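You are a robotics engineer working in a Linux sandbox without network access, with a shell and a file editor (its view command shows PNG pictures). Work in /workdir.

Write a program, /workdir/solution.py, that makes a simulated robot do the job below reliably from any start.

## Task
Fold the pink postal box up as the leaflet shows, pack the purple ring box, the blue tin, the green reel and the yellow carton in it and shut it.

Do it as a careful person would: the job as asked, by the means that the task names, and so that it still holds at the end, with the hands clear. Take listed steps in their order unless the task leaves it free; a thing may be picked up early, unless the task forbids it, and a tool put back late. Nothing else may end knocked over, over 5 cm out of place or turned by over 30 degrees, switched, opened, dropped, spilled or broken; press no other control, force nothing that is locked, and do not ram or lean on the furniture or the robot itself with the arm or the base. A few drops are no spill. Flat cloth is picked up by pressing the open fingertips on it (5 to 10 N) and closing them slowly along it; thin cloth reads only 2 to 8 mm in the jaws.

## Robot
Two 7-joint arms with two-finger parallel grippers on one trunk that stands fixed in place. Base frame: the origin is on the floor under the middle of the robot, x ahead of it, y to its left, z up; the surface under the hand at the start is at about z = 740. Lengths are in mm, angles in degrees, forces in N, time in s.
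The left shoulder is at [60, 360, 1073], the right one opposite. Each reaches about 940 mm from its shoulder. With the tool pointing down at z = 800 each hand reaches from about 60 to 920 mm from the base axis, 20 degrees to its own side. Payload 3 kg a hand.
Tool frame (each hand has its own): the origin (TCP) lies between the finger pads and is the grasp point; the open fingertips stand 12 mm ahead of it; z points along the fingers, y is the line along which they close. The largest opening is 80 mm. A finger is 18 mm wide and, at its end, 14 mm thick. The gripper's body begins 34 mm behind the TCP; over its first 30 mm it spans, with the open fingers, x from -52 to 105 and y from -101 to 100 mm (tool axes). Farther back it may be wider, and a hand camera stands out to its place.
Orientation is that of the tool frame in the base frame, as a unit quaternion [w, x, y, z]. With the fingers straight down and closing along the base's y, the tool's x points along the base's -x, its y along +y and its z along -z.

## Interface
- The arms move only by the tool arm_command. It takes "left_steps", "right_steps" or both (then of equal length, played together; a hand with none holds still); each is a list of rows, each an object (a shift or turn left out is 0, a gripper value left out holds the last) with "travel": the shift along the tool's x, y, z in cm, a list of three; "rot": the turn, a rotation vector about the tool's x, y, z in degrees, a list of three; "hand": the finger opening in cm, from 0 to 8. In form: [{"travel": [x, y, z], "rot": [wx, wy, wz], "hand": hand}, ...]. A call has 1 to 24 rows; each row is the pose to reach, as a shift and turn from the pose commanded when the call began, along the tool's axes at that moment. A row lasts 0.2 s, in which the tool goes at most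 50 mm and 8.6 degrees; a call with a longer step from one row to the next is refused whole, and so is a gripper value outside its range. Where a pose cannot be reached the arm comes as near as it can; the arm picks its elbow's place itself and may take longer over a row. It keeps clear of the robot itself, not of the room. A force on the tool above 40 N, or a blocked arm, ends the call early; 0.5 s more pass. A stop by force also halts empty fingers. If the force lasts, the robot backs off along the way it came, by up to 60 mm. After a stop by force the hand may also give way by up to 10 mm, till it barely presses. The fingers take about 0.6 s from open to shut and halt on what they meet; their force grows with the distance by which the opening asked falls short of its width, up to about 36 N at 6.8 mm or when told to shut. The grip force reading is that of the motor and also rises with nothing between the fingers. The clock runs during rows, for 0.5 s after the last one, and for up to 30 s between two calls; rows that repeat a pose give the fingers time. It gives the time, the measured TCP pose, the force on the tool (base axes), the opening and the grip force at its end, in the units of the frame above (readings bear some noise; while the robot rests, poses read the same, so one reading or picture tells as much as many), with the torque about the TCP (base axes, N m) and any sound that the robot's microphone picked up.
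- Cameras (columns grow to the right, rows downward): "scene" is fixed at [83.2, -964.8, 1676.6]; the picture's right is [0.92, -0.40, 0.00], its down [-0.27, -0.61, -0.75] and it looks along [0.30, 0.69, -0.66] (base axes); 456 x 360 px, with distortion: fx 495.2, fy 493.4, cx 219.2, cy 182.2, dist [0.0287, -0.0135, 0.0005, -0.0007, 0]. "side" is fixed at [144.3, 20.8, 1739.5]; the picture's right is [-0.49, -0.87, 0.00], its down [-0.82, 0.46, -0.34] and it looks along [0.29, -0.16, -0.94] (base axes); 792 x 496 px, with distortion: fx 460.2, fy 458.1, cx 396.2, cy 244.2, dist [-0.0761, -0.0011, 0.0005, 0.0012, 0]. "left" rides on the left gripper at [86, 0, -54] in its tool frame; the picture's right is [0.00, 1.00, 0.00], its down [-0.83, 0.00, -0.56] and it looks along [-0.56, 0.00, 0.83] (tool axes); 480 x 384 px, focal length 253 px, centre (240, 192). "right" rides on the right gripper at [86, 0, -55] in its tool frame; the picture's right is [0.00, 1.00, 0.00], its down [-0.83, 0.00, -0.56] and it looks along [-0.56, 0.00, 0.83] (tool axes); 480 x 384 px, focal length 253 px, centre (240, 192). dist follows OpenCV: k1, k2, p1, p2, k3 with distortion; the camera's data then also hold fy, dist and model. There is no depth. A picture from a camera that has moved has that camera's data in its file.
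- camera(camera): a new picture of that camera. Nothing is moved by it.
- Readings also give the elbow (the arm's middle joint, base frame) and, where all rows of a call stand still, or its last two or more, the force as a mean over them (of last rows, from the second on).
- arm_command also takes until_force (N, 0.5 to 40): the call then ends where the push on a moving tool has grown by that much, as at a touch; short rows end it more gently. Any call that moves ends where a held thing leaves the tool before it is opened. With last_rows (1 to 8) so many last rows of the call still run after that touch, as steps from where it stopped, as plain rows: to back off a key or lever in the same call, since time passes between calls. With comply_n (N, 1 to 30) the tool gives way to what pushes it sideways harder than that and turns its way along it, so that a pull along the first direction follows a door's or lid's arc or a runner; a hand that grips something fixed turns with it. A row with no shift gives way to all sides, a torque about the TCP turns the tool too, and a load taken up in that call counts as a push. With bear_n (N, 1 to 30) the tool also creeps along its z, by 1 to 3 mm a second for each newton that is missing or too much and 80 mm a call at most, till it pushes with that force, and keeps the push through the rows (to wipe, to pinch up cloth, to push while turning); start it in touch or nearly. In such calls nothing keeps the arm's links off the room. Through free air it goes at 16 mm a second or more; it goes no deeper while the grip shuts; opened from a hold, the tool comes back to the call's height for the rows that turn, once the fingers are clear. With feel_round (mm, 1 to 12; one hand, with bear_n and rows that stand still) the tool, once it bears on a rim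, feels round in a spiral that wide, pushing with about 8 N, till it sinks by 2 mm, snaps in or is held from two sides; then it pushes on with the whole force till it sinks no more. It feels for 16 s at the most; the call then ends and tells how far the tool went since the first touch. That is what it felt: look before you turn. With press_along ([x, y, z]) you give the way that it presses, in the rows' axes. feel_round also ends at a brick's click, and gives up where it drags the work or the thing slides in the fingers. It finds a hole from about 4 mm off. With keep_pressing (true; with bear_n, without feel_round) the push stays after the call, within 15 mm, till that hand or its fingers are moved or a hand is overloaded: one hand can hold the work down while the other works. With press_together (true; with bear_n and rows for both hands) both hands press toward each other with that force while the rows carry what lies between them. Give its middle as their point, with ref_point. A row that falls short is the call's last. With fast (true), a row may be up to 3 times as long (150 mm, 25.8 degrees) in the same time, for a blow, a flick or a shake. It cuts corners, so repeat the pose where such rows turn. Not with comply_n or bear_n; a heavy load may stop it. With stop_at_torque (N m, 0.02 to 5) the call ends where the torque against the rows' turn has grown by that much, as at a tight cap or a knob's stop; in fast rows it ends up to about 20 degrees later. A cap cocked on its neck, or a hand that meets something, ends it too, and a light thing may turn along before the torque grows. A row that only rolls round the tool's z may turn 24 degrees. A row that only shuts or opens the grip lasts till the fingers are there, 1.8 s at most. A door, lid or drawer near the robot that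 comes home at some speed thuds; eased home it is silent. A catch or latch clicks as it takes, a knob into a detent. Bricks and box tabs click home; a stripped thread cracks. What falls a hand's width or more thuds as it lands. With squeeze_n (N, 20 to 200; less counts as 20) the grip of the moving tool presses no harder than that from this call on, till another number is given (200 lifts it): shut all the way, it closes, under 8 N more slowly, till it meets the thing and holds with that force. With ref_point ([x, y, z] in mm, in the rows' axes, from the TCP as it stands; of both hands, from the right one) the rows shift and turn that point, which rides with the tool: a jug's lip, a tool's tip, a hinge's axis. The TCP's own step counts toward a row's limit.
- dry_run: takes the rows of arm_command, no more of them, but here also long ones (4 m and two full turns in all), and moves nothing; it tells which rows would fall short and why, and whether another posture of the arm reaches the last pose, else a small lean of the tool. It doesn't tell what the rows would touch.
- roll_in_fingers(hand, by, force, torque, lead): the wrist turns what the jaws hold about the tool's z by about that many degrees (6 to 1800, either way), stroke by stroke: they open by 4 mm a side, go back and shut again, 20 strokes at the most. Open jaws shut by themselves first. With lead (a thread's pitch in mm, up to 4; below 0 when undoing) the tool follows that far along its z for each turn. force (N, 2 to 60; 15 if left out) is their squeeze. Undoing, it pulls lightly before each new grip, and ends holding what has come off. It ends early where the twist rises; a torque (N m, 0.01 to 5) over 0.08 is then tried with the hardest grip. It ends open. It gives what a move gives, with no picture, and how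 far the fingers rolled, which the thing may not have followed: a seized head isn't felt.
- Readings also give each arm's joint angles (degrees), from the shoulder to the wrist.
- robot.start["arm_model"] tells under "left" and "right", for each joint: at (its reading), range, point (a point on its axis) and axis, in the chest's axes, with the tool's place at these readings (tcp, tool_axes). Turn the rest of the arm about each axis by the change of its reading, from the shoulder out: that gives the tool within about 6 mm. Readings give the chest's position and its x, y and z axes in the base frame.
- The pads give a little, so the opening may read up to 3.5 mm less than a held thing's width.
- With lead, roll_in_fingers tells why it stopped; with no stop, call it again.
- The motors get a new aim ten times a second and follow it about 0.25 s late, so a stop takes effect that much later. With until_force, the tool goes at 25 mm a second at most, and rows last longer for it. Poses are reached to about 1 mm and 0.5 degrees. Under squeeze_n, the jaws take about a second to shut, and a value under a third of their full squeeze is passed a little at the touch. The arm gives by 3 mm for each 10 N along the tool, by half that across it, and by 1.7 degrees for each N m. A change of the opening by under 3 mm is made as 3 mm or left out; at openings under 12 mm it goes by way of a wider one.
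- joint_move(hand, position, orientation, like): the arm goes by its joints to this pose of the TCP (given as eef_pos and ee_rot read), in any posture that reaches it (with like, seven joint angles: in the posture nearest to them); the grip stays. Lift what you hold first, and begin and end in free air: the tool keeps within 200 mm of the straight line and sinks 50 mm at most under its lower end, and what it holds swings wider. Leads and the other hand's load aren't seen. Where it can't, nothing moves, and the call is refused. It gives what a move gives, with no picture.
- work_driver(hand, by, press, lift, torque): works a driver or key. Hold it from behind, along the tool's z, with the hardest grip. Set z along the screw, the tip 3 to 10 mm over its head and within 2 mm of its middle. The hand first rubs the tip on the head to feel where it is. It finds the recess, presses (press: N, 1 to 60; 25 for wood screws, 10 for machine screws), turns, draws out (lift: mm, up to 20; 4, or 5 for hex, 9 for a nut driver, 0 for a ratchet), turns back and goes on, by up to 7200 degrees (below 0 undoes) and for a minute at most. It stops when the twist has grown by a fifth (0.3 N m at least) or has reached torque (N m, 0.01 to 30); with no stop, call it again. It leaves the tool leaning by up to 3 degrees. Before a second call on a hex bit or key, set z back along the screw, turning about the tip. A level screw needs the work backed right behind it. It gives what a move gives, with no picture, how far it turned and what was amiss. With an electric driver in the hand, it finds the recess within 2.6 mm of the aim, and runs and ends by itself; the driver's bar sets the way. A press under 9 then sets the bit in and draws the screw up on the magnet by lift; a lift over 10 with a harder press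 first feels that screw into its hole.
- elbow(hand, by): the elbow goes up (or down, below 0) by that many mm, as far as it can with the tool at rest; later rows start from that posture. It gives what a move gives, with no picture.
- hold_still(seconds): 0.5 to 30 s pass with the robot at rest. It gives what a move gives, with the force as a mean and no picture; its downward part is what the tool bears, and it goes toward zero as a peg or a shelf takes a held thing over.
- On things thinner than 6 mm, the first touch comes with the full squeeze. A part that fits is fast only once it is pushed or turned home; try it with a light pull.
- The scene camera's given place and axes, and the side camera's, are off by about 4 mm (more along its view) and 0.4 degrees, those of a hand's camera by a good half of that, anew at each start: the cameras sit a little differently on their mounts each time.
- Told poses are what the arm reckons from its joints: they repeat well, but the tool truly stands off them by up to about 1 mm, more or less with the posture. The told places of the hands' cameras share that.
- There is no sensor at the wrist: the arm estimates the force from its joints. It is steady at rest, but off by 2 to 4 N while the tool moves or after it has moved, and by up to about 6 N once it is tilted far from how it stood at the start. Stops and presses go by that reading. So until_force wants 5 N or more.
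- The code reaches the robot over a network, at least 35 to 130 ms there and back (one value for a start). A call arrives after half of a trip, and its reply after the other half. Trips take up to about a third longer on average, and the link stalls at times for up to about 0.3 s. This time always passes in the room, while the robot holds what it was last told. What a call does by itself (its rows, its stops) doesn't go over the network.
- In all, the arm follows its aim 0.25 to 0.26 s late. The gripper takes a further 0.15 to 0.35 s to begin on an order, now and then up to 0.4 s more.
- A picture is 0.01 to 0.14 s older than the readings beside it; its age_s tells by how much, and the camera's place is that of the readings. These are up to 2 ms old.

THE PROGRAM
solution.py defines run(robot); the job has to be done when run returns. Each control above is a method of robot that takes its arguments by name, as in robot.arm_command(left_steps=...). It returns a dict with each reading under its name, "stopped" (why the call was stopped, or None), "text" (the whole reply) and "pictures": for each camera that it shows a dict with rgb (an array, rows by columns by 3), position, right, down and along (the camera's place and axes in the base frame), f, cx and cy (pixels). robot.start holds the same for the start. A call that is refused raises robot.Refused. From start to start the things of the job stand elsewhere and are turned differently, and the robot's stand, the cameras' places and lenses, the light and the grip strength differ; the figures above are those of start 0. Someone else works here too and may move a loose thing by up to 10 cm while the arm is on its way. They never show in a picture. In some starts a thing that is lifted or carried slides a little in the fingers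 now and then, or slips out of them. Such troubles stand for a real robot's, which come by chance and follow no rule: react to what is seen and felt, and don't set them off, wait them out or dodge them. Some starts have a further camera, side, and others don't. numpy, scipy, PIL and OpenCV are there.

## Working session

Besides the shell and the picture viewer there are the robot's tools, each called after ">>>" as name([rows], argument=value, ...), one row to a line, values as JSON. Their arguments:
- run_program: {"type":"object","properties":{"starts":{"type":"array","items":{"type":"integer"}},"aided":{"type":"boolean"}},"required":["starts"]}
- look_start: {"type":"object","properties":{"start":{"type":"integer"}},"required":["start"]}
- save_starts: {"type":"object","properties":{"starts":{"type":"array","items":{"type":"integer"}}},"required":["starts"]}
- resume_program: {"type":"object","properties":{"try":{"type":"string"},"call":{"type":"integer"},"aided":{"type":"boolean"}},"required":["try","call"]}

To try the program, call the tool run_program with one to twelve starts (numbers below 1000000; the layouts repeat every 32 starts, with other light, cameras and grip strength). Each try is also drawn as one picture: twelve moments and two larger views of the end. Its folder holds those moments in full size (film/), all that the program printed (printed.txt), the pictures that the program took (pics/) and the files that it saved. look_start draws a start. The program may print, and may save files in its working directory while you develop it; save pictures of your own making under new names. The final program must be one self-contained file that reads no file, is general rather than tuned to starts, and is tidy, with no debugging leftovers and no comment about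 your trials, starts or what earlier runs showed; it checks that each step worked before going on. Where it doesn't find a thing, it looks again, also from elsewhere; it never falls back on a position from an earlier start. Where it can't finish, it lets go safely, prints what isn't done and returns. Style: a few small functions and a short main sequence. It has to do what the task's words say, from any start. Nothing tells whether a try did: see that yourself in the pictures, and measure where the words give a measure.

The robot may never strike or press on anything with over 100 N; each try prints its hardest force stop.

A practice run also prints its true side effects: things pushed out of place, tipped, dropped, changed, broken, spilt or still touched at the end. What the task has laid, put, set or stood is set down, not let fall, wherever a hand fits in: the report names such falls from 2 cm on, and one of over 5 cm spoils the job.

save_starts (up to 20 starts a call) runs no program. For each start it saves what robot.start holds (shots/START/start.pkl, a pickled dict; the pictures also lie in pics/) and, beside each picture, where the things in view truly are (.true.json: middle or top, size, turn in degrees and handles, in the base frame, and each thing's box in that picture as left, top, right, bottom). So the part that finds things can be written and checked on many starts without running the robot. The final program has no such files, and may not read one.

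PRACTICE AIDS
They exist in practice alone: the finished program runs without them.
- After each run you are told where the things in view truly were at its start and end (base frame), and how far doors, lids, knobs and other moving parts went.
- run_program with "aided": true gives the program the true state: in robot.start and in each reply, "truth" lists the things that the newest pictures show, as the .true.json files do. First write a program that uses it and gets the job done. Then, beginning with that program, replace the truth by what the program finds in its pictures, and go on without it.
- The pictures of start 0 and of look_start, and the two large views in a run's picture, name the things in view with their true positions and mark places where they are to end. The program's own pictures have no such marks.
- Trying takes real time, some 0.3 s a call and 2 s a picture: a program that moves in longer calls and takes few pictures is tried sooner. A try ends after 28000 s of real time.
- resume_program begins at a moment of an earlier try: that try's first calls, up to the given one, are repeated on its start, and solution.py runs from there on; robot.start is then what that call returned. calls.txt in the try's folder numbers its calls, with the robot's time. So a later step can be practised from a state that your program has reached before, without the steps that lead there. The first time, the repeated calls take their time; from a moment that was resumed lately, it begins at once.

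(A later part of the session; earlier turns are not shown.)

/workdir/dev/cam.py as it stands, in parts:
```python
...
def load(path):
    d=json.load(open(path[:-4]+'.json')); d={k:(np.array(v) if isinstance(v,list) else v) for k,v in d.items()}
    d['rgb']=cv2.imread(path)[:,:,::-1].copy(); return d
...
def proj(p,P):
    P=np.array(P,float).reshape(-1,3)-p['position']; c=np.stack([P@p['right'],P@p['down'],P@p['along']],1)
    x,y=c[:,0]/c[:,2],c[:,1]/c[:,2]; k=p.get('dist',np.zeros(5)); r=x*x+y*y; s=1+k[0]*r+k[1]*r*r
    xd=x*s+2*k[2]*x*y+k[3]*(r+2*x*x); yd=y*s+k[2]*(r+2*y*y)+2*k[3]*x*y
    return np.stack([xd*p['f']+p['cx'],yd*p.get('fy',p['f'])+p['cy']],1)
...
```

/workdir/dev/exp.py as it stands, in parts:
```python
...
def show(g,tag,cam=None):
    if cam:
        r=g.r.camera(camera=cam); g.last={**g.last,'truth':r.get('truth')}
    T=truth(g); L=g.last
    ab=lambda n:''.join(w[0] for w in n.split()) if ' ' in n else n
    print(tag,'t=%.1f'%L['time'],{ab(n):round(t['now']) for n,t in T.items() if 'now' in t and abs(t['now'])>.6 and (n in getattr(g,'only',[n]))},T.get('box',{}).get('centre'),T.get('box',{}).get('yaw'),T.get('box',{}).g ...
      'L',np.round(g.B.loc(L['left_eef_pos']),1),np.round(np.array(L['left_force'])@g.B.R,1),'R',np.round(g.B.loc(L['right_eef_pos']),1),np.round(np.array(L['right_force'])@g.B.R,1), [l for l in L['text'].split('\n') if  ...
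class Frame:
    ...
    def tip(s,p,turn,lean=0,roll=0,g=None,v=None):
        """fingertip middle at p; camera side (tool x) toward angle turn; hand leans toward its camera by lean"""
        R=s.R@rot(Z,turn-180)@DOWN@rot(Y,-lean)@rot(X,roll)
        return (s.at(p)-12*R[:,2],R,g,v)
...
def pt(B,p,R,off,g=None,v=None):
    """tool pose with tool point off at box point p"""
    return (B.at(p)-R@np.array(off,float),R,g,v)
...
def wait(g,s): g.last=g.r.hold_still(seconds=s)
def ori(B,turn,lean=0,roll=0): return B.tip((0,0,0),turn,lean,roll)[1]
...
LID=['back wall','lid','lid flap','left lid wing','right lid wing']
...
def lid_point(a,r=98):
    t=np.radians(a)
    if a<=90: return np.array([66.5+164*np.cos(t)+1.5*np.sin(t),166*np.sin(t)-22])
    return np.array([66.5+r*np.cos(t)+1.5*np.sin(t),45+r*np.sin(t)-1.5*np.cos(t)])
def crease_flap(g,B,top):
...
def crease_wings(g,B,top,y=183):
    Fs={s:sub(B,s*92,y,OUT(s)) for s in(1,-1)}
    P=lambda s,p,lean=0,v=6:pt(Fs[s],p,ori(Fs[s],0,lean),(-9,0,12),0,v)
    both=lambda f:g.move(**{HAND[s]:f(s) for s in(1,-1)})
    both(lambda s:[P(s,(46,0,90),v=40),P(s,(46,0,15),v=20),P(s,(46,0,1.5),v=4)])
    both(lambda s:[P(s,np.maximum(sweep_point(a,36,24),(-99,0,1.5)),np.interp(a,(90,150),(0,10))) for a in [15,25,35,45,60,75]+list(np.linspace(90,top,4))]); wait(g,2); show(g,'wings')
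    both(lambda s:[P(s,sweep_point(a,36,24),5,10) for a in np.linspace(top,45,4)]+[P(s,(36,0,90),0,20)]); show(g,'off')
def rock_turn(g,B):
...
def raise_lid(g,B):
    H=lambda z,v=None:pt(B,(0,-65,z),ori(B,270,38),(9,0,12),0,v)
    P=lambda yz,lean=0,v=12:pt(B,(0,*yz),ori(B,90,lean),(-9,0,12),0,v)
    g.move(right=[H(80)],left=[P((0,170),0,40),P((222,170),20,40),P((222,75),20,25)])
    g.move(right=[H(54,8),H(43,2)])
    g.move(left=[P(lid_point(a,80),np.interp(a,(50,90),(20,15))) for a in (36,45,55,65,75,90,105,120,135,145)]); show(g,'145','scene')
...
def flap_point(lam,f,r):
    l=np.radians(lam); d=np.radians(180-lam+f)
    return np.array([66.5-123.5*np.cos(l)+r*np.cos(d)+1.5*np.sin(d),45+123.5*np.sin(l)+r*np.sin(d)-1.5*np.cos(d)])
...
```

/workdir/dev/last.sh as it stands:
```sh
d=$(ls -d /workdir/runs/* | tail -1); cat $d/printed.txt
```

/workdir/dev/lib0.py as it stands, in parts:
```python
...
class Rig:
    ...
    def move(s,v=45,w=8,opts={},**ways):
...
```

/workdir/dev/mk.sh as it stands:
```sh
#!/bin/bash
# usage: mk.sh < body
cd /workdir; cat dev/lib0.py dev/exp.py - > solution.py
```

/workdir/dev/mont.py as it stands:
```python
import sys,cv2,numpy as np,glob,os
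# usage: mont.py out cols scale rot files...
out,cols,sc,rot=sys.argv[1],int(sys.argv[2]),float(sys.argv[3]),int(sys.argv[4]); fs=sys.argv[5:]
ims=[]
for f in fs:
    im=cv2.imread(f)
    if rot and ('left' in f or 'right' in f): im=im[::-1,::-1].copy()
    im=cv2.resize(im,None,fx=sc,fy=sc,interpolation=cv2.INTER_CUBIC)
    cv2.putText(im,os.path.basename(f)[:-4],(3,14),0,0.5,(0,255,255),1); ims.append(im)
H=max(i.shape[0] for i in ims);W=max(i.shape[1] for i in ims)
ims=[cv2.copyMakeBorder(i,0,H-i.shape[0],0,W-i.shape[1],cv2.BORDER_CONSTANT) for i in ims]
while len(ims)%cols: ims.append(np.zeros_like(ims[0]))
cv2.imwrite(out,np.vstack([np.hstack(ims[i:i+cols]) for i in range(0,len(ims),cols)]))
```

```bash
cd /workdir
dev/mk.sh <<'E'
def run(robot):
    g=Rig(robot); B=g.B=Frame((501.5,-25,740),-87.7); g.only=LID
    g.last={**g.last,'truth':g.r.camera(camera='right').get('truth')}
    crease_flap(g,B,150); crease_wings(g,B,172); rock_turn(g,B); B=g.B
    g.move(left=[B.tip((-96,0,190),90)])
    raise_lid(g,B)
    P=lambda lam,r=80,lean=15,v=5:pt(B,(0,*lid_point(180-lam,r)),ori(B,90,lean),(-9,0,12),0,v)
    T=lambda yz,v=5,lean=42:pt(B,(0,*yz),ori(B,270,lean),(-9,0,12),0,v)
    g.move(right=[T((-52,66)),T((-85,75),15)]); show(g,'ready','scene')
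    for lam,f,r in ((26,70,24),(24,90,23),(22,108,22),(17,108,20),(12,104,16)):
        g.move(left=[P(lam)],right=[T(flap_point(lam,f,r))]); show(g,'%d %d'%(lam,f),'scene')
    g.move(right=[T((-90,62),10),T((-170,80),20)]); show(g,'off','scene')
    for lam in (5,0,-3,-6):
        g.move(left=[P(lam,lean=12)]); show(g,'%d'%lam,'scene')
    wait(g,2)
    g.move(left=[P(0,lean=12,v=2),P(8,lean=12,v=3)]); show(g,'8')
    g.move(left=[P(25,lean=12)]); show(g,'25','scene')
E
```

```text
(no output)
```

>>> resume_program(try="033_start22", call=158, aided=true)

```text
start 22: the program ran to its end; ended at 419 s after 49 calls; force stops 0; side effects: postal lid is still touched; picture: runs/044_start22/film.png
truly, at the start (base frame, mm): pink postal box middle [580.0, -26.0, 741.0], turned -88.0 degrees; purple ring box middle [626.0, 265.0, 755.0], turned -69.0 degrees; pink postal box inside top [581.0, -26.0, 743.0], turned -88.0 degrees; blue tin middle [763.0, 136.0, 751.0], turned -147.0 degrees; green reel middle [684.0, -227.0, 750.0], turned -128.0 degrees; yellow carton middle [505.0, -239.0, 751.0], turned 91.0 degrees; pink postal box right front ear middle [494.0, -147.0, 741.0], turned to -0.0 degrees (shut 90.0, open 0.0); pink postal box right side middle [584.0, -144.0, 741.0], turned to 0.0 degrees (shut 90.0, open 0.0); pink postal box left back ear middle [662.0, 96.0, 741.0], turned to 0.0 degrees (shut 90.0, open 0.0); pink postal box left side middle [575.0, 92.0, 741.0], turned to 0.0 degrees (shut 90.0, open 0.0); pink postal box left lid wing middle [749.0, 89.0, 741.0], turned to 0.0 degrees (shut 90.0, open 0.0); pink postal box right back ear middle [672.0, -140.0, 741.0], turned to 0.0 degrees (shut 90.0, open 0.0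); pink postal box left front ear middle [485.0, 88.0, 741.0], turned to -0.0 degrees (shut 90.0, open 0.0); pink postal box front wall middle [491.0, -29.0, 741.0], turned to -0.0 degrees (shut 90.0, open 0.0); pink postal box wall top middle [467.0, -30.0, 741.0], turned to -0.0 degrees (shut 90.0, open 0.0); pink postal box inner wall middle [442.0, -31.0, 741.0], turned to 0.0 degrees (shut 90.0, open 0.0)
truly, at the end (base frame, mm): pink postal box middle [559.0, -48.0, 741.0], turned -1.0 degrees; purple ring box middle [626.0, 265.0, 755.0], turned -69.0 degrees; pink postal box inside top [559.0, -47.0, 743.0], turned -1.0 degrees; blue tin middle [763.0, 136.0, 751.0], turned -147.0 degrees; green reel middle [684.0, -227.0, 750.0], turned -128.0 degrees; yellow carton middle [505.0, -239.0, 751.0], turned 91.0 degrees; pink postal box lid middle [559.0, -27.0, 818.0], turned to 65.0 degrees (shut 90.0, open 0.0); pink postal box back wall middle [560.0, 21.0, 763.0], turned to 81.8 degrees (shut 90.0, open 0.0); pink postal box lid flap middle [558.0, -96.0, 853.0], turned to 27.0 degrees (shut 90.0, open 0.0); pink postal box right lid wing middle [650.0, -39.0, 806.0], turned to 95.1 degrees (shut 90.0, open 0.0); pink postal box left lid wing middle [469.0, -37.0, 806.0], turned to 95.6 degrees (shut 90.0, open 0.0); pink postal box right back ear middle [632.0, 14.0, 763.0], turned to 88.8 degrees (shut 90.0, open 0.0); pink postal box wall top middle [558.0, -112.0, 785.0], turned to 86.9 degrees (shut 90.0, open 0.0); pink postal box left back ear middle [488.0, 16.0, 763.0], turned to 89.7 degrees (shut 90.0, open 0.0); pink postal box front wall middle [558.0, -115.0, 763.0], turned to 89.3 degrees (shut 90.0, open 0.0); pink postal box left side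 middle [463.0, -47.0, 763.0], turned to 90.8 degrees (shut 90.0, open 0.0)
truly, parts that move: pink postal box right front ear turns from 90 (shut) to 0 (open) degrees: -0 at the start, -0 to -0 on the way, -0 at the end; pink postal box right side turns from 90 (shut) to 0 (open) degrees: 0 at the start, 0 to 89 on the way, 89 at the end; pink postal box left back ear turns from 90 (shut) to 0 (open) degrees: 0 at the start, 0 to 90.1 on the way, 89.7 at the end; pink postal box left side turns from 90 (shut) to 0 (open) degrees: 0 at the start, 0 to 90.8 on the way, 90.8 at the end; pink postal box left lid wing turns from 90 (shut) to 0 (open) degrees: 0 at the start, 0 to 169.4 on the way, 95.6 at the end; pink postal box right back ear turns from 90 (shut) to 0 (open) degrees: 0 at the start, 0 to 90.1 on the way, 88.8 at the end; pink postal box left front ear turns from 90 (shut) to 0 (open) degrees: -0 at the start, -0 to -0 on the way, -0 at the end; pink postal box front wall turns from 90 (shut) to 0 (open) degrees: -0 at the start, -0 to 90.6 on the way, 89.3 at the end
 R [ -47.6 -251.4  162.7] [-1.1 -0.7 -2.6] []
145 t=396.3 {'lid': 52, 'lf': 73, 'bw': 91, 'rlw': 96, 'llw': 96} [559.0, -26.0, 744.0] 0.0 2 L [ -0.2  14.6 101.5] [ 1.3 -0.2  0.6] R [  1.1 -65.5  61.3] [-1.1 -1.9  6.8] []
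ready t=398.3 {'lid': 44, 'lf': 73, 'bw': 90, 'rlw': 96, 'llw': 96} [559.0, -42.0, 741.0] 0.0 0 L [ -0.5  14.4 101.5] [ 0.6 -2.   0.8] R [ -0.1 -99.3  77.9] [ 0.   0.9 -0.9] []
26 70 t=400.0 {'lid': 52, 'lf': 82, 'bw': 91, 'rlw': 96, 'llw': 96} [559.0, -42.0, 741.0] 0.0 0 L [ 0.2  9.6 93.8] [-1.4  3.3  8.5] R [  1.1 -79.4  86. ] [-0.4 -5.2 -4.3] []
24 90 t=401.4 {'lid': 53, 'lf': 98, 'bw': 91, 'rlw': 96, 'llw': 96} [559.0, -43.0, 741.0] 0.0 0 L [ 0.4  8.1 92.4] [-1.8  3.3  9.2] R [  1.1 -73.4  76.9] [-1.  -2.9 -6. ] []
22 108 t=402.6 {'lid': 55, 'lf': 112, 'bw': 91, 'rlw': 96, 'llw': 96} [560.0, -43.0, 741.0] 0.0 0 L [ 0.6  6.7 91.2] [-3.1  3.  14.4] R [  1.4 -67.5  70.7] [ 1.2 -3.3 -7.4] []
17 108 t=403.8 {'lid': 59, 'lf': 114, 'bw': 91, 'rlw': 96, 'llw': 96} [560.0, -43.0, 741.0] 0.0 0 L [ 0.9  3.6 86.8] [-2.1  2.  17.4] R [  0.8 -68.6  61.9] [ 1.7 -2.4 -8.7] []
12 104 t=405.0 {'lid': 64, 'lf': 114, 'bw': 91, 'rlw': 96, 'llw': 96} [560.0, -44.0, 741.0] -1.0 0 L [ 1.   0.9 82.5] [-2.6  1.8 21.4] R [  0.6 -71.3  54.1] [  1.3  -1.7 -13. ] []
off t=407.6 {'lid': 78, 'bw': 86, 'lf': 58, 'rlw': 95, 'llw': 96} [558.0, -43.0, 741.0] -1.0 0 L [-0.6  1.1 73.1] [-0.5 -3.5  1.6] R [   0.  -185.4   83.7] [-0.1  1.  -2. ] []
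5 t=408.8 {'lid': 84, 'bw': 88, 'lf': 54, 'rlw': 95, 'llw': 96} [559.0, -42.0, 741.0] -1.0 0 L [ 0.1 -1.7 66.2] [-1.3 -3.6  7. ] R [  -0.1 -184.9   83.5] [ 0.2  0.8 -2.2] []
0 t=409.9 {'lid': 85, 'bw': 90, 'lf': 36, 'rlw': 95, 'llw': 96} [559.0, -42.0, 741.0] -1.0 0 L [ 0.1 -3.6 63.2] [-3.7 -3.9 14.2] R [  -0.2 -184.9   83.6] [ 0.2  0.8 -2.3] []
-3 t=410.9 {'lid': 87, 'bw': 90, 'lf': 24, 'rlw': 95, 'llw': 96} [559.0, -42.0, 741.0] -1.0 0 L [ 0.2 -3.7 62.2] [-5.7 -3.5 21.2] R [  -0.3 -184.9   83.7] [ 0.2  0.8 -2.3] []
-6 t=411.9 {'lid': 88, 'bw': 90, 'lf': 5, 'rlw': 95, 'llw': 96} [559.0, -42.0, 741.0] -1.0 0 L [ 0.2 -3.5 60.6] [-7.8 -0.7 27.9] R [  -0.5 -184.7   83.8] [ 0.1  0.7 -2.2] []
8 t=417.1 {'lid': 84, 'bw': 87, 'lf': 27, 'rlw': 95, 'llw': 96} [559.0, -42.0, 741.0] -1.0 0 L [-0.5 -0.3 67.6] [ 0.7 -1.9  0.5] R [   0.  -184.8   83.4] [ 0.2  0.9 -2.2] []
25 t=418.7 {'lid': 65, 'bw': 82, 'lf': 27, 'rlw': 95, 'llw': 96} [559.0, -48.0, 741.0] -1.0 0 L [ 0.   6.3 90.1] [ 0.3 -1.9  0.7] R [   0.  -184.7   83.4] [ 0.4  0.4 -1.9] []
```

```bash
cd /workdir; bash dev/last.sh | cut -c1-200
```

```text
flap t=350.6 {'llw': 14, 'rlw': 15, 'lf': 132, 'bw': 37} [513.0, -23.0, 782.0] -88.0 37 L [-58.3 160.1  15.8] [-1.4 -8.  16.3] R [ 54.7 191.8  29.3] [0.8 3.2 4.4] []
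wings t=365.4 {'llw': 169, 'rlw': 170, 'lf': 73, 'bw': 37} [512.0, -23.0, 781.0] -88.0 37 L [-80.1 184.   17.9] [ 2.3 -0.9  2.8] R [ 79.5 184.2  17.7] [ 1.1 -1.2  1.8] []
off t=368.7 {'llw': 96, 'rlw': 96, 'lf': 73, 'bw': 37} [511.0, -24.0, 781.0] -88.0 37 L [-137.   182.8  102. ] [ 0.6 -0.   0.6] R [136.2 183.1 102.2] [-1.  -0.1 -0.7] []
turned t=382.2 {'llw': 96, 'bw': 36, 'lf': 73} [558.0, -26.0, 741.0] 0.0 0 L [-97.1  -3.   91.5] [-1.3 -2.4  0. ] R [ -47.6 -251.4  162.7] [-1.1 -0.7 -2.6] []
145 t=396.3 {'lid': 52, 'lf': 73, 'bw': 91, 'rlw': 96, 'llw': 96} [559.0, -26.0, 744.0] 0.0 2 L [ -0.2  14.6 101.5] [ 1.3 -0.2  0.6] R [  1.1 -65.5  61.3] [-1.1 -1.9  6.8] []
ready t=398.3 {'lid': 44, 'lf': 73, 'bw': 90, 'rlw': 96, 'llw': 96} [559.0, -42.0, 741.0] 0.0 0 L [ -0.5  14.4 101.5] [ 0.6 -2.   0.8] R [ -0.1 -99.3  77.9] [ 0.   0.9 -0.9] []
26 70 t=400.0 {'lid': 52, 'lf': 82, 'bw': 91, 'rlw': 96, 'llw': 96} [559.0, -42.0, 741.0] 0.0 0 L [ 0.2  9.6 93.8] [-1.4  3.3  8.5] R [  1.1 -79.4  86. ] [-0.4 -5.2 -4.3] []
24 90 t=401.4 {'lid': 53, 'lf': 98, 'bw': 91, 'rlw': 96, 'llw': 96} [559.0, -43.0, 741.0] 0.0 0 L [ 0.4  8.1 92.4] [-1.8  3.3  9.2] R [  1.1 -73.4  76.9] [-1.  -2.9 -6. ] []
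22 108 t=402.6 {'lid': 55, 'lf': 112, 'bw': 91, 'rlw': 96, 'llw': 96} [560.0, -43.0, 741.0] 0.0 0 L [ 0.6  6.7 91.2] [-3.1  3.  14.4] R [  1.4 -67.5  70.7] [ 1.2 -3.3 -7.4] []
17 108 t=403.8 {'lid': 59, 'lf': 114, 'bw': 91, 'rlw': 96, 'llw': 96} [560.0, -43.0, 741.0] 0.0 0 L [ 0.9  3.6 86.8] [-2.1  2.  17.4] R [  0.8 -68.6  61.9] [ 1.7 -2.4 -8.7] []
12 104 t=405.0 {'lid': 64, 'lf': 114, 'bw': 91, 'rlw': 96, 'llw': 96} [560.0, -44.0, 741.0] -1.0 0 L [ 1.   0.9 82.5] [-2.6  1.8 21.4] R [  0.6 -71.3  54.1] [  1.3  -1.7 -13. ] []
off t=407.6 {'lid': 78, 'bw': 86, 'lf': 58, 'rlw': 95, 'llw': 96} [558.0, -43.0, 741.0] -1.0 0 L [-0.6  1.1 73.1] [-0.5 -3.5  1.6] R [   0.  -185.4   83.7] [-0.1  1.  -2. ] []
5 t=408.8 {'lid': 84, 'bw': 88, 'lf': 54, 'rlw': 95, 'llw': 96} [559.0, -42.0, 741.0] -1.0 0 L [ 0.1 -1.7 66.2] [-1.3 -3.6  7. ] R [  -0.1 -184.9   83.5] [ 0.2  0.8 -2.2] []
0 t=409.9 {'lid': 85, 'bw': 90, 'lf': 36, 'rlw': 95, 'llw': 96} [559.0, -42.0, 741.0] -1.0 0 L [ 0.1 -3.6 63.2] [-3.7 -3.9 14.2] R [  -0.2 -184.9   83.6] [ 0.2  0.8 -2.3] []
-3 t=410.9 {'lid': 87, 'bw': 90, 'lf': 24, 'rlw': 95, 'llw': 96} [559.0, -42.0, 741.0] -1.0 0 L [ 0.2 -3.7 62.2] [-5.7 -3.5 21.2] R [  -0.3 -184.9   83.7] [ 0.2  0.8 -2.3] []
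-6 t=411.9 {'lid': 88, 'bw': 90, 'lf': 5, 'rlw': 95, 'llw': 96} [559.0, -42.0, 741.0] -1.0 0 L [ 0.2 -3.5 60.6] [-7.8 -0.7 27.9] R [  -0.5 -184.7   83.8] [ 0.1  0.7 -2.2] []
8 t=417.1 {'lid': 84, 'bw': 87, 'lf': 27, 'rlw': 95, 'llw': 96} [559.0, -42.0, 741.0] -1.0 0 L [-0.5 -0.3 67.6] [ 0.7 -1.9  0.5] R [   0.  -184.8   83.4] [ 0.2  0.9 -2.2] []
25 t=418.7 {'lid': 65, 'bw': 82, 'lf': 27, 'rlw': 95, 'llw': 96} [559.0, -48.0, 741.0] -1.0 0 L [ 0.   6.3 90.1] [ 0.3 -1.9  0.7] R [   0.  -184.7   83.4] [ 0.4  0.4 -1.9] []
```

```bash
cd /workdir; grep -n " 39[0-9]\.\| 400\." runs/044_start22/calls.txt | cut -d: -f2
dev/mk.sh <<'E'
def run(robot):
    g=Rig(robot); B=g.B=Frame((559,-42,740),0); g.only=LID
    P=lambda lam,r=62,lean=15,v=5:pt(B,(0,*lid_point(180-lam,r)),ori(B,90,lean),(-9,0,12),0,v)
    T=lambda yz,v=5,lean=42:pt(B,(0,*yz),ori(B,270,lean),(-9,0,12),0,v)
    show(g,'0','scene')
    g.move(left=[P(38,66)],right=[T((-70,90),15)]); show(g,'ready','scene')
    for lam,f,r in ((30,72,24),(26,90,23),(22,108,22),(17,108,20),(12,104,16)):
        g.move(left=[P(lam,66)],right=[T(flap_point(lam,f,r))]); show(g,'%d %d'%(lam,f),'scene')
    g.move(right=[T((-90,62),10),T((-170,80),20)]); show(g,'off','scene')
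    for lam in (5,0,-3,-6):
        g.move(left=[P(lam,66,lean=12)]); show(g,'%d'%lam,'scene')
    wait(g,2)
    g.move(left=[P(0,66,lean=12,v=2),P(8,66,lean=12,v=3)]); show(g,'8','scene')
    g.move(left=[P(25,66,lean=12)]); show(g,'25','scene')
    g.move(left=[pt(B,(0,60,200),ori(B,90,12),(-9,0,12),0,20)]); show(g,'free','scene')
E
```

```text
179 395.0 s arm_command
180 396.3 s arm_command
181 396.4 s camera
182 398.3 s arm_command
183 398.4 s camera
184 400.0 s arm_command
185 400.2 s camera
```

>>> resume_program(try="044_start22", call=182, aided=true)

```text
start 22: the program ran to its end; ended at 422 s after 30 calls; force stops 0; side effects: none; picture: runs/045_start22/film.png
truly, at the start (base frame, mm): pink postal box middle [580.0, -26.0, 741.0], turned -88.0 degrees; purple ring box middle [626.0, 265.0, 755.0], turned -69.0 degrees; pink postal box inside top [581.0, -26.0, 743.0], turned -88.0 degrees; blue tin middle [763.0, 136.0, 751.0], turned -147.0 degrees; green reel middle [684.0, -227.0, 750.0], turned -128.0 degrees; yellow carton middle [505.0, -239.0, 751.0], turned 91.0 degrees; pink postal box right front ear middle [494.0, -147.0, 741.0], turned to -0.0 degrees (shut 90.0, open 0.0); pink postal box right side middle [584.0, -144.0, 741.0], turned to 0.0 degrees (shut 90.0, open 0.0); pink postal box left back ear middle [662.0, 96.0, 741.0], turned to 0.0 degrees (shut 90.0, open 0.0); pink postal box left side middle [575.0, 92.0, 741.0], turned to 0.0 degrees (shut 90.0, open 0.0); pink postal box left lid wing middle [749.0, 89.0, 741.0], turned to 0.0 degrees (shut 90.0, open 0.0); pink postal box right back ear middle [672.0, -140.0, 741.0], turned to 0.0 degrees (shut 90.0, open 0.0); pink postal box left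 front ear middle [485.0, 88.0, 741.0], turned to -0.0 degrees (shut 90.0, open 0.0); pink postal box front wall middle [491.0, -29.0, 741.0], turned to -0.0 degrees (shut 90.0, open 0.0); pink postal box wall top middle [467.0, -30.0, 741.0], turned to -0.0 degrees (shut 90.0, open 0.0); pink postal box inner wall middle [442.0, -31.0, 741.0], turned to 0.0 degrees (shut 90.0, open 0.0)
truly, at the end (base frame, mm): pink postal box middle [558.0, -46.0, 741.0], turned 0.0 degrees; purple ring box middle [626.0, 265.0, 755.0], turned -69.0 degrees; pink postal box inside top [558.0, -44.0, 743.0], turned 0.0 degrees; blue tin middle [763.0, 136.0, 751.0], turned -147.0 degrees; green reel middle [684.0, -227.0, 750.0], turned -128.0 degrees; yellow carton middle [505.0, -239.0, 751.0], turned 91.0 degrees; pink postal box wall top middle [558.0, -109.0, 785.0], turned to 86.9 degrees (shut 90.0, open 0.0); pink postal box front wall middle [558.0, -113.0, 763.0], turned to 89.3 degrees (shut 90.0, open 0.0); pink postal box lid flap middle [558.0, -101.0, 766.0], turned to 86.2 degrees (shut 90.0, open 0.0); pink postal box lid middle [558.0, -39.0, 784.0], turned to 93.2 degrees (shut 90.0, open 0.0); pink postal box back wall middle [558.0, 22.0, 763.0], turned to 87.1 degrees (shut 90.0, open 0.0); pink postal box right back ear middle [630.0, 17.0, 763.0], turned to 89.3 degrees (shut 90.0, open 0.0); pink postal box left back ear middle [486.0, 18.0, 763.0], turned to 89.4 degrees (shut 90.0, open 0.0); pink postal box right lid wing middle [648.0, -42.0, 768.0], turned to 95.6 degrees (shut 90.0, open 0.0); pink postal box right side middle [655.0, -46.0, 763.0], turned to 89.5 degrees (shut 90.0, open 0.0); pink postal box left lid wing middle [468.0, -41.0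, 768.0], turned to 95.9 degrees (shut 90.0, open 0.0)
truly, parts that move: pink postal box right front ear turns from 90 (shut) to 0 (open) degrees: -0 at the start, -0 to -0 on the way, -0 at the end; pink postal box right side turns from 90 (shut) to 0 (open) degrees: 0 at the start, 0 to 89.5 on the way, 89.5 at the end; pink postal box left back ear turns from 90 (shut) to 0 (open) degrees: 0 at the start, 0 to 90.1 on the way, 89.4 at the end; pink postal box left side turns from 90 (shut) to 0 (open) degrees: 0 at the start, 0 to 90.8 on the way, 90.8 at the end; pink postal box left lid wing turns from 90 (shut) to 0 (open) degrees: 0 at the start, 0 to 169.4 on the way, 95.9 at the end; pink postal box right back ear turns from 90 (shut) to 0 (open) degrees: 0 at the start, 0 to 90.6 on the way, 89.3 at the end; pink postal box left front ear turns from 90 (shut) to 0 (open) degrees: -0 at the start, -0 to -0 on the way, -0 at the end; pink postal box front wall turns from 90 (shut) to 0 (open) degrees: -0 at the start, -0 to 90.6 on the way, 89.3 at the end
6 -2.   0.8] R [  0.9 -80.8  78. ] [ 0.   0.9 -0.9] []
ready t=399.4 {'lid': 49, 'lf': 73, 'bw': 91, 'rlw': 96, 'llw': 96} [558.0, -45.0, 741.0] 0.0 0 L [-0.1 27.1 96.8] [ 0.5 -3.4  1.5] R [  0.8 -84.4  92.6] [-0.9  0.3 -3.7] []
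30 72 t=400.8 {'lid': 54, 'lf': 79, 'bw': 91, 'rlw': 96, 'llw': 96} [559.0, -46.0, 741.0] 0.0 0 L [ 1.1 23.7 92. ] [-0.8  2.4 10.1] R [  1.  -75.9  93.8] [ 0.2 -4.4 -5.1] []
26 90 t=402.2 {'lid': 57, 'lf': 93, 'bw': 91, 'rlw': 96, 'llw': 96} [559.0, -46.0, 741.0] 0.0 0 L [ 1.4 21.1 88.9] [-1.5  2.4 11.6] R [  1.5 -72.2  81.2] [ 1.1 -4.3 -6.2] []
22 108 t=403.6 {'lid': 61, 'lf': 108, 'bw': 91, 'rlw': 96, 'llw': 96} [559.0, -46.0, 741.0] 0.0 0 L [ 1.3 19.3 85.8] [-0.3  1.2 10.7] R [  0.7 -66.7  71.1] [ 1.9 -1.2 -6.6] []
17 108 t=404.8 {'lid': 72, 'lf': 109, 'bw': 91, 'rlw': 96, 'llw': 96} [558.0, -43.0, 741.0] 0.0 0 L [ 0.7 16.8 75.2] [-1.2  0.4 -0.1] R [  0.4 -68.1  63.8] [-0.3 -1.2 -1.9] []
12 104 t=406.0 {'lid': 76, 'lf': 104, 'bw': 91, 'rlw': 96, 'llw': 96} [559.0, -43.0, 741.0] 0.0 0 L [ 0.9 14.9 71. ] [-2.7  1.2  1.7] R [  2.  -71.4  59.4] [-0.3 -4.3  3. ] []
off t=408.6 {'lid': 76, 'bw': 90, 'lf': 97, 'rlw': 96, 'llw': 96} [558.0, -44.0, 741.0] 0.0 0 L [ 0.5 14.1 71. ] [-1.5 -0.9  2.5] R [   0.7 -184.1   83.4] [-1.   1.1 -1.4] []
5 t=409.7 {'lid': 87, 'bw': 89, 'lf': 92, 'rlw': 96, 'llw': 96} [558.0, -45.0, 741.0] 0.0 0 L [ 0.1 12.1 63.3] [-2.  -2.8  2.8] R [   0.6 -184.2   83.3] [-0.9  0.4 -1.8] []
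0 t=410.9 {'lid': 94, 'bw': 89, 'lf': 86, 'rlw': 96, 'llw': 96} [558.0, -45.0, 741.0] 0.0 0 L [ 0.  11.9 57.6] [-0.3 -2.4  4.4] R [   0.7 -184.1   83.4] [-0.8  0.7 -1.8] []
-3 t=411.9 {'lid': 94, 'bw': 89, 'lf': 86, 'rlw': 96, 'llw': 96} [558.0, -45.0, 741.0] 0.0 0 L [ 0.  11.9 57.2] [-2.5 -1.1 10.9] R [   0.5 -184.1   83.5] [-0.8  0.6 -1.9] []
-6 t=412.9 {'lid': 93, 'bw': 90, 'lf': 87, 'rlw': 96, 'llw': 96} [558.0, -45.0, 741.0] 0.0 0 L [ 0.  11.3 57. ] [-4.5 -0.2 19.2] R [   0.4 -184.1   83.6] [-0.8  0.7 -1.8] []
8 t=417.9 {'lid': 93, 'bw': 87, 'lf': 86, 'rlw': 96, 'llw': 96} [558.0, -46.0, 741.0] 0.0 0 L [ 0.6 12.1 65.9] [-1.5 -2.1  0. ] R [   0.7 -184.1   83.3] [-0.8  0.6 -1.8] []
25 t=419.5 {'lid': 93, 'bw': 87, 'lf': 86, 'rlw': 96, 'llw': 96} [558.0, -46.0, 741.0] 0.0 0 L [ 0.2 18.5 84.9] [-2.  -2.6 -0.8] R [   0.6 -184.1   83.3] [-0.9  0.7 -1.8] []
free t=421.8 {'lf': 86, 'lid': 93, 'bw': 87, 'rlw': 96, 'llw': 96} [558.0, -46.0, 741.0] 0.0 0 L [  0.4  71.  210.2] [-1.4 -3.  -0.2] R [   0.7 -184.    83.4] [-1.2  0.4 -2. ] []
```

```bash
cd /workdir; bash dev/last.sh | cut -c1-200 | head -8
```

```text
0 t=398.3 {'lid': 44, 'lf': 73, 'bw': 90, 'rlw': 96, 'llw': 96} [559.0, -42.0, 741.0] 0.0 0 L [  0.5  33.5 101.3] [ 0.6 -2.   0.8] R [  0.9 -80.8  78. ] [ 0.   0.9 -0.9] []
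ready t=399.4 {'lid': 49, 'lf': 73, 'bw': 91, 'rlw': 96, 'llw': 96} [558.0, -45.0, 741.0] 0.0 0 L [-0.1 27.1 96.8] [ 0.5 -3.4  1.5] R [  0.8 -84.4  92.6] [-0.9  0.3 -3.7] []
30 72 t=400.8 {'lid': 54, 'lf': 79, 'bw': 91, 'rlw': 96, 'llw': 96} [559.0, -46.0, 741.0] 0.0 0 L [ 1.1 23.7 92. ] [-0.8  2.4 10.1] R [  1.  -75.9  93.8] [ 0.2 -4.4 -5.1] []
26 90 t=402.2 {'lid': 57, 'lf': 93, 'bw': 91, 'rlw': 96, 'llw': 96} [559.0, -46.0, 741.0] 0.0 0 L [ 1.4 21.1 88.9] [-1.5  2.4 11.6] R [  1.5 -72.2  81.2] [ 1.1 -4.3 -6.2] []
22 108 t=403.6 {'lid': 61, 'lf': 108, 'bw': 91, 'rlw': 96, 'llw': 96} [559.0, -46.0, 741.0] 0.0 0 L [ 1.3 19.3 85.8] [-0.3  1.2 10.7] R [  0.7 -66.7  71.1] [ 1.9 -1.2 -6.6] []
17 108 t=404.8 {'lid': 72, 'lf': 109, 'bw': 91, 'rlw': 96, 'llw': 96} [558.0, -43.0, 741.0] 0.0 0 L [ 0.7 16.8 75.2] [-1.2  0.4 -0.1] R [  0.4 -68.1  63.8] [-0.3 -1.2 -1.9] []
12 104 t=406.0 {'lid': 76, 'lf': 104, 'bw': 91, 'rlw': 96, 'llw': 96} [559.0, -43.0, 741.0] 0.0 0 L [ 0.9 14.9 71. ] [-2.7  1.2  1.7] R [  2.  -71.4  59.4] [-0.3 -4.3  3. ] []
off t=408.6 {'lid': 76, 'bw': 90, 'lf': 97, 'rlw': 96, 'llw': 96} [558.0, -44.0, 741.0] 0.0 0 L [ 0.5 14.1 71. ] [-1.5 -0.9  2.5] R [   0.7 -184.1   83.4] [-1.   1.1 -1.4] []
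```

```bash
cd /workdir
python3 - <<'E'
import json,glob,numpy as np
for s in range(32):
    T={}
    for f in glob.glob(f'shots/{s}/pics/*.true.json'):
        d=json.load(open(f)); d=d if isinstance(d,list) else d.get('things',d)
        for t in d: T[t['name']]=t
    b=T['pink postal box']
    print(s,[int(v) for v in b['centre'][:2]],int(b['yaw']),*[('%d,%d'%tuple(T[n]['centre'][:2]) if n in T else '-') for n in('purple ring box','blue tin','green reel','yellow carton')])
E
python3 dev/mont.py pics/m.png 6 0.36 0 $(for s in 0 1 2 3 4 5 6 7 8 9 10 11 12 13 14 15 16 17 18 19 20 21 22 23; do echo shots/$s/pics/000_side.png; done)
```

```text
0 [536, 4] 148 364,81 540,237 667,-336 492,-375
1 [623, -41] 20 762,187 607,340 792,-214 679,-282
2 [584, -102] -86 642,178 477,88 698,-291 736,-432
3 [600, 7] -142 592,327 767,236 799,-314 453,-238
4 [614, 24] -121 570,290 651,247 591,-263 788,-359
5 [525, 31] -83 405,237 617,287 665,-171 522,-178
6 [593, 82] -69 565,356 756,346 676,-307 538,-225
7 [527, 108] -91 491,382 610,371 488,-201 714,-155
8 [585, -9] -73 489,214 615,203 533,-275 623,-383
9 [645, -126] -112 767,63 644,134 572,-339 775,-373
10 [528, 72] -89 607,267 440,408 603,-119 423,-202
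11 [491, 171] 90 351,405 525,491 631,-110 722,53
12 [640, -90] -4 478,301 693,337 488,-240 630,-319
13 [707, -173] 49 695,125 719,204 628,-411 539,-349
14 [600, -32] -85 639,250 808,219 537,-234 706,-256
15 [538, -22] -64 507,201 623,260 559,-257 488,-427
16 [537, -146] -94 636,58 612,184 546,-335 645,-336
17 [598, 66] -83 458,253 761,478 717,-141 575,-221
18 [553, -151] -79 574,59 807,254 513,-455 774,-406
19 [670, 46] 76 538,281 819,208 588,-171 514,-269
20 [607, -99] -95 691,208 736,125 616,-460 706,-287
21 [452, -53] -123 601,225 713,70 375,-304 499,-426
22 [580, -26] -88 626,265 763,136 684,-227 505,-239
23 [618, -105] -114 695,182 503,89 768,-376 662,-354
24 [526, -56] -91 663,149 442,159 584,-327 425,-323
25 [665, 10] 24 687,357 819,317 673,-314 827,-201
26 [512, 18] -89 513,344 573,216 392,-168 551,-172
27 [584, 134] -101 779,333 560,361 574,-98 801,-105
28 [513, 78] -89 757,338 436,341 679,-207 491,-124
29 [593, -1] -103 597,196 742,238 536,-200 724,-290
30 [605, 4] -66 470,244 698,271 566,-213 553,-348
31 [610, 4] -66 631,290 516,243 659,-208 646,-296
```

View /workdir/pics/m.png

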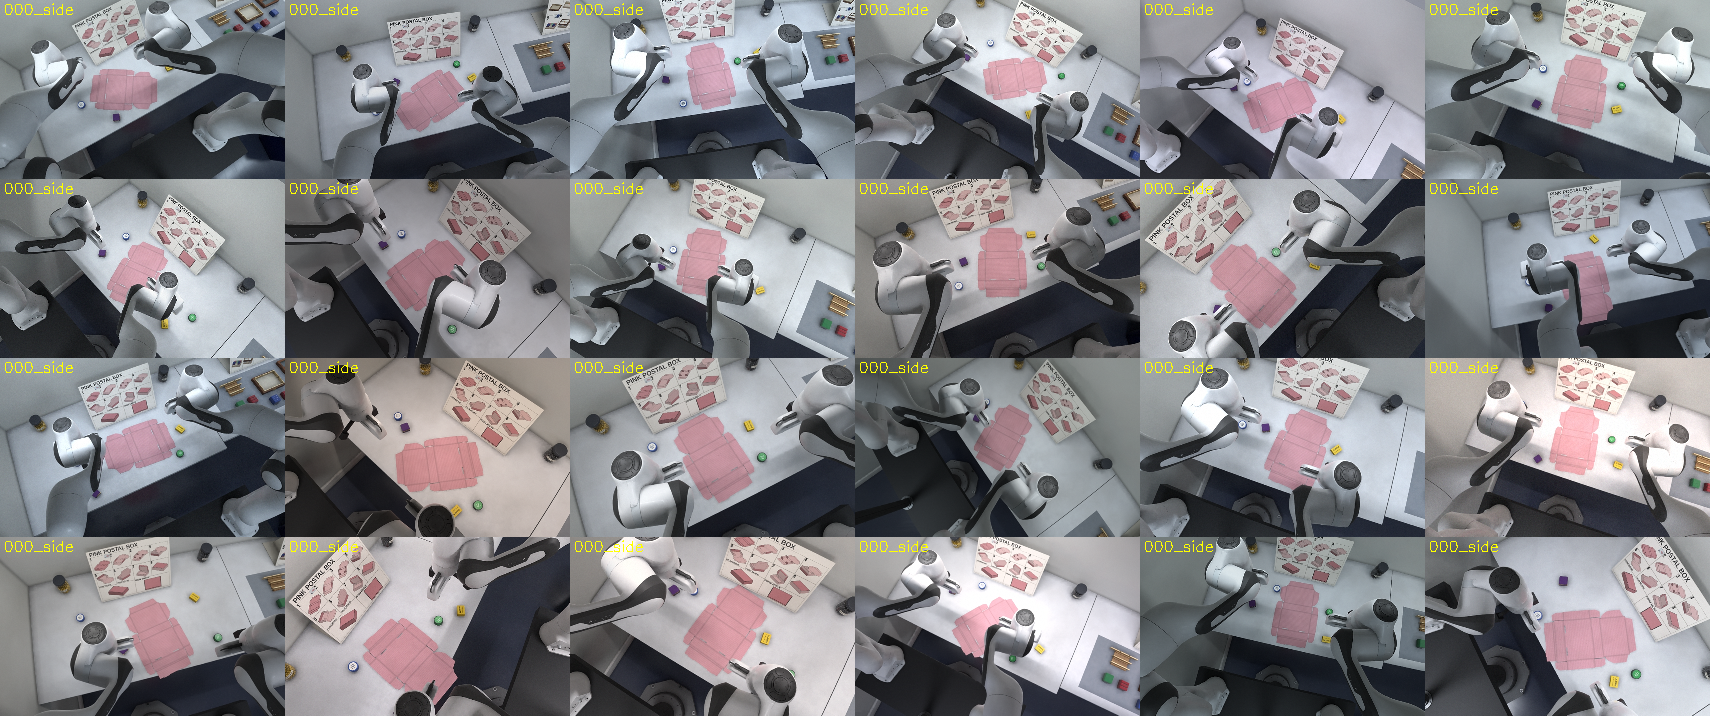

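```bash
cd /workdir; cat > dev/ortho.py <<'E'
import sys,cv2,numpy as np
sys.path.insert(0,'dev'); from cam import *
ims=[]
for s in sys.argv[1:]:
    p=load(f'shots/{s}/pics/000_side.png'); k=3
    xs=np.arange(1100,200,-k); ys=np.arange(850,-850,-k); Xg,Yg=np.meshgrid(xs,ys,indexing='ij')
    uv=proj(p,np.stack([Xg,Yg,Xg*0+740],-1)).reshape(*Xg.shape,2).astype(np.float32)
    im=cv2.remap(p['rgb'][:,:,::-1].copy(),uv[...,0],uv[...,1],1)
    for y in range(-800,801,200): cv2.line(im,((850-y)//k,0),((850-y)//k,8),(0,255,255)); cv2.putText(im,str(y),((850-y)//k-12,20),0,.33,(0,0,255))
    for x in range(300,1100,100): cv2.line(im,(0,(1100-x)//k),(8,(1100-x)//k),(0,255,255)); cv2.putText(im,str(x),(9,(1100-x)//k+3),0,.33,(0,0,255))
    cv2.putText(im,s,(250,290),0,.6,(0,255,255),2); ims.append(im)
cv2.imwrite('pics/m.png',np.vstack([np.hstack(ims[i:i+3]) for i in range(0,len(ims),3)]))
E
python3 dev/ortho.py 13 16 18 11 27 21 9 2 7
```

```text
(no output)
```

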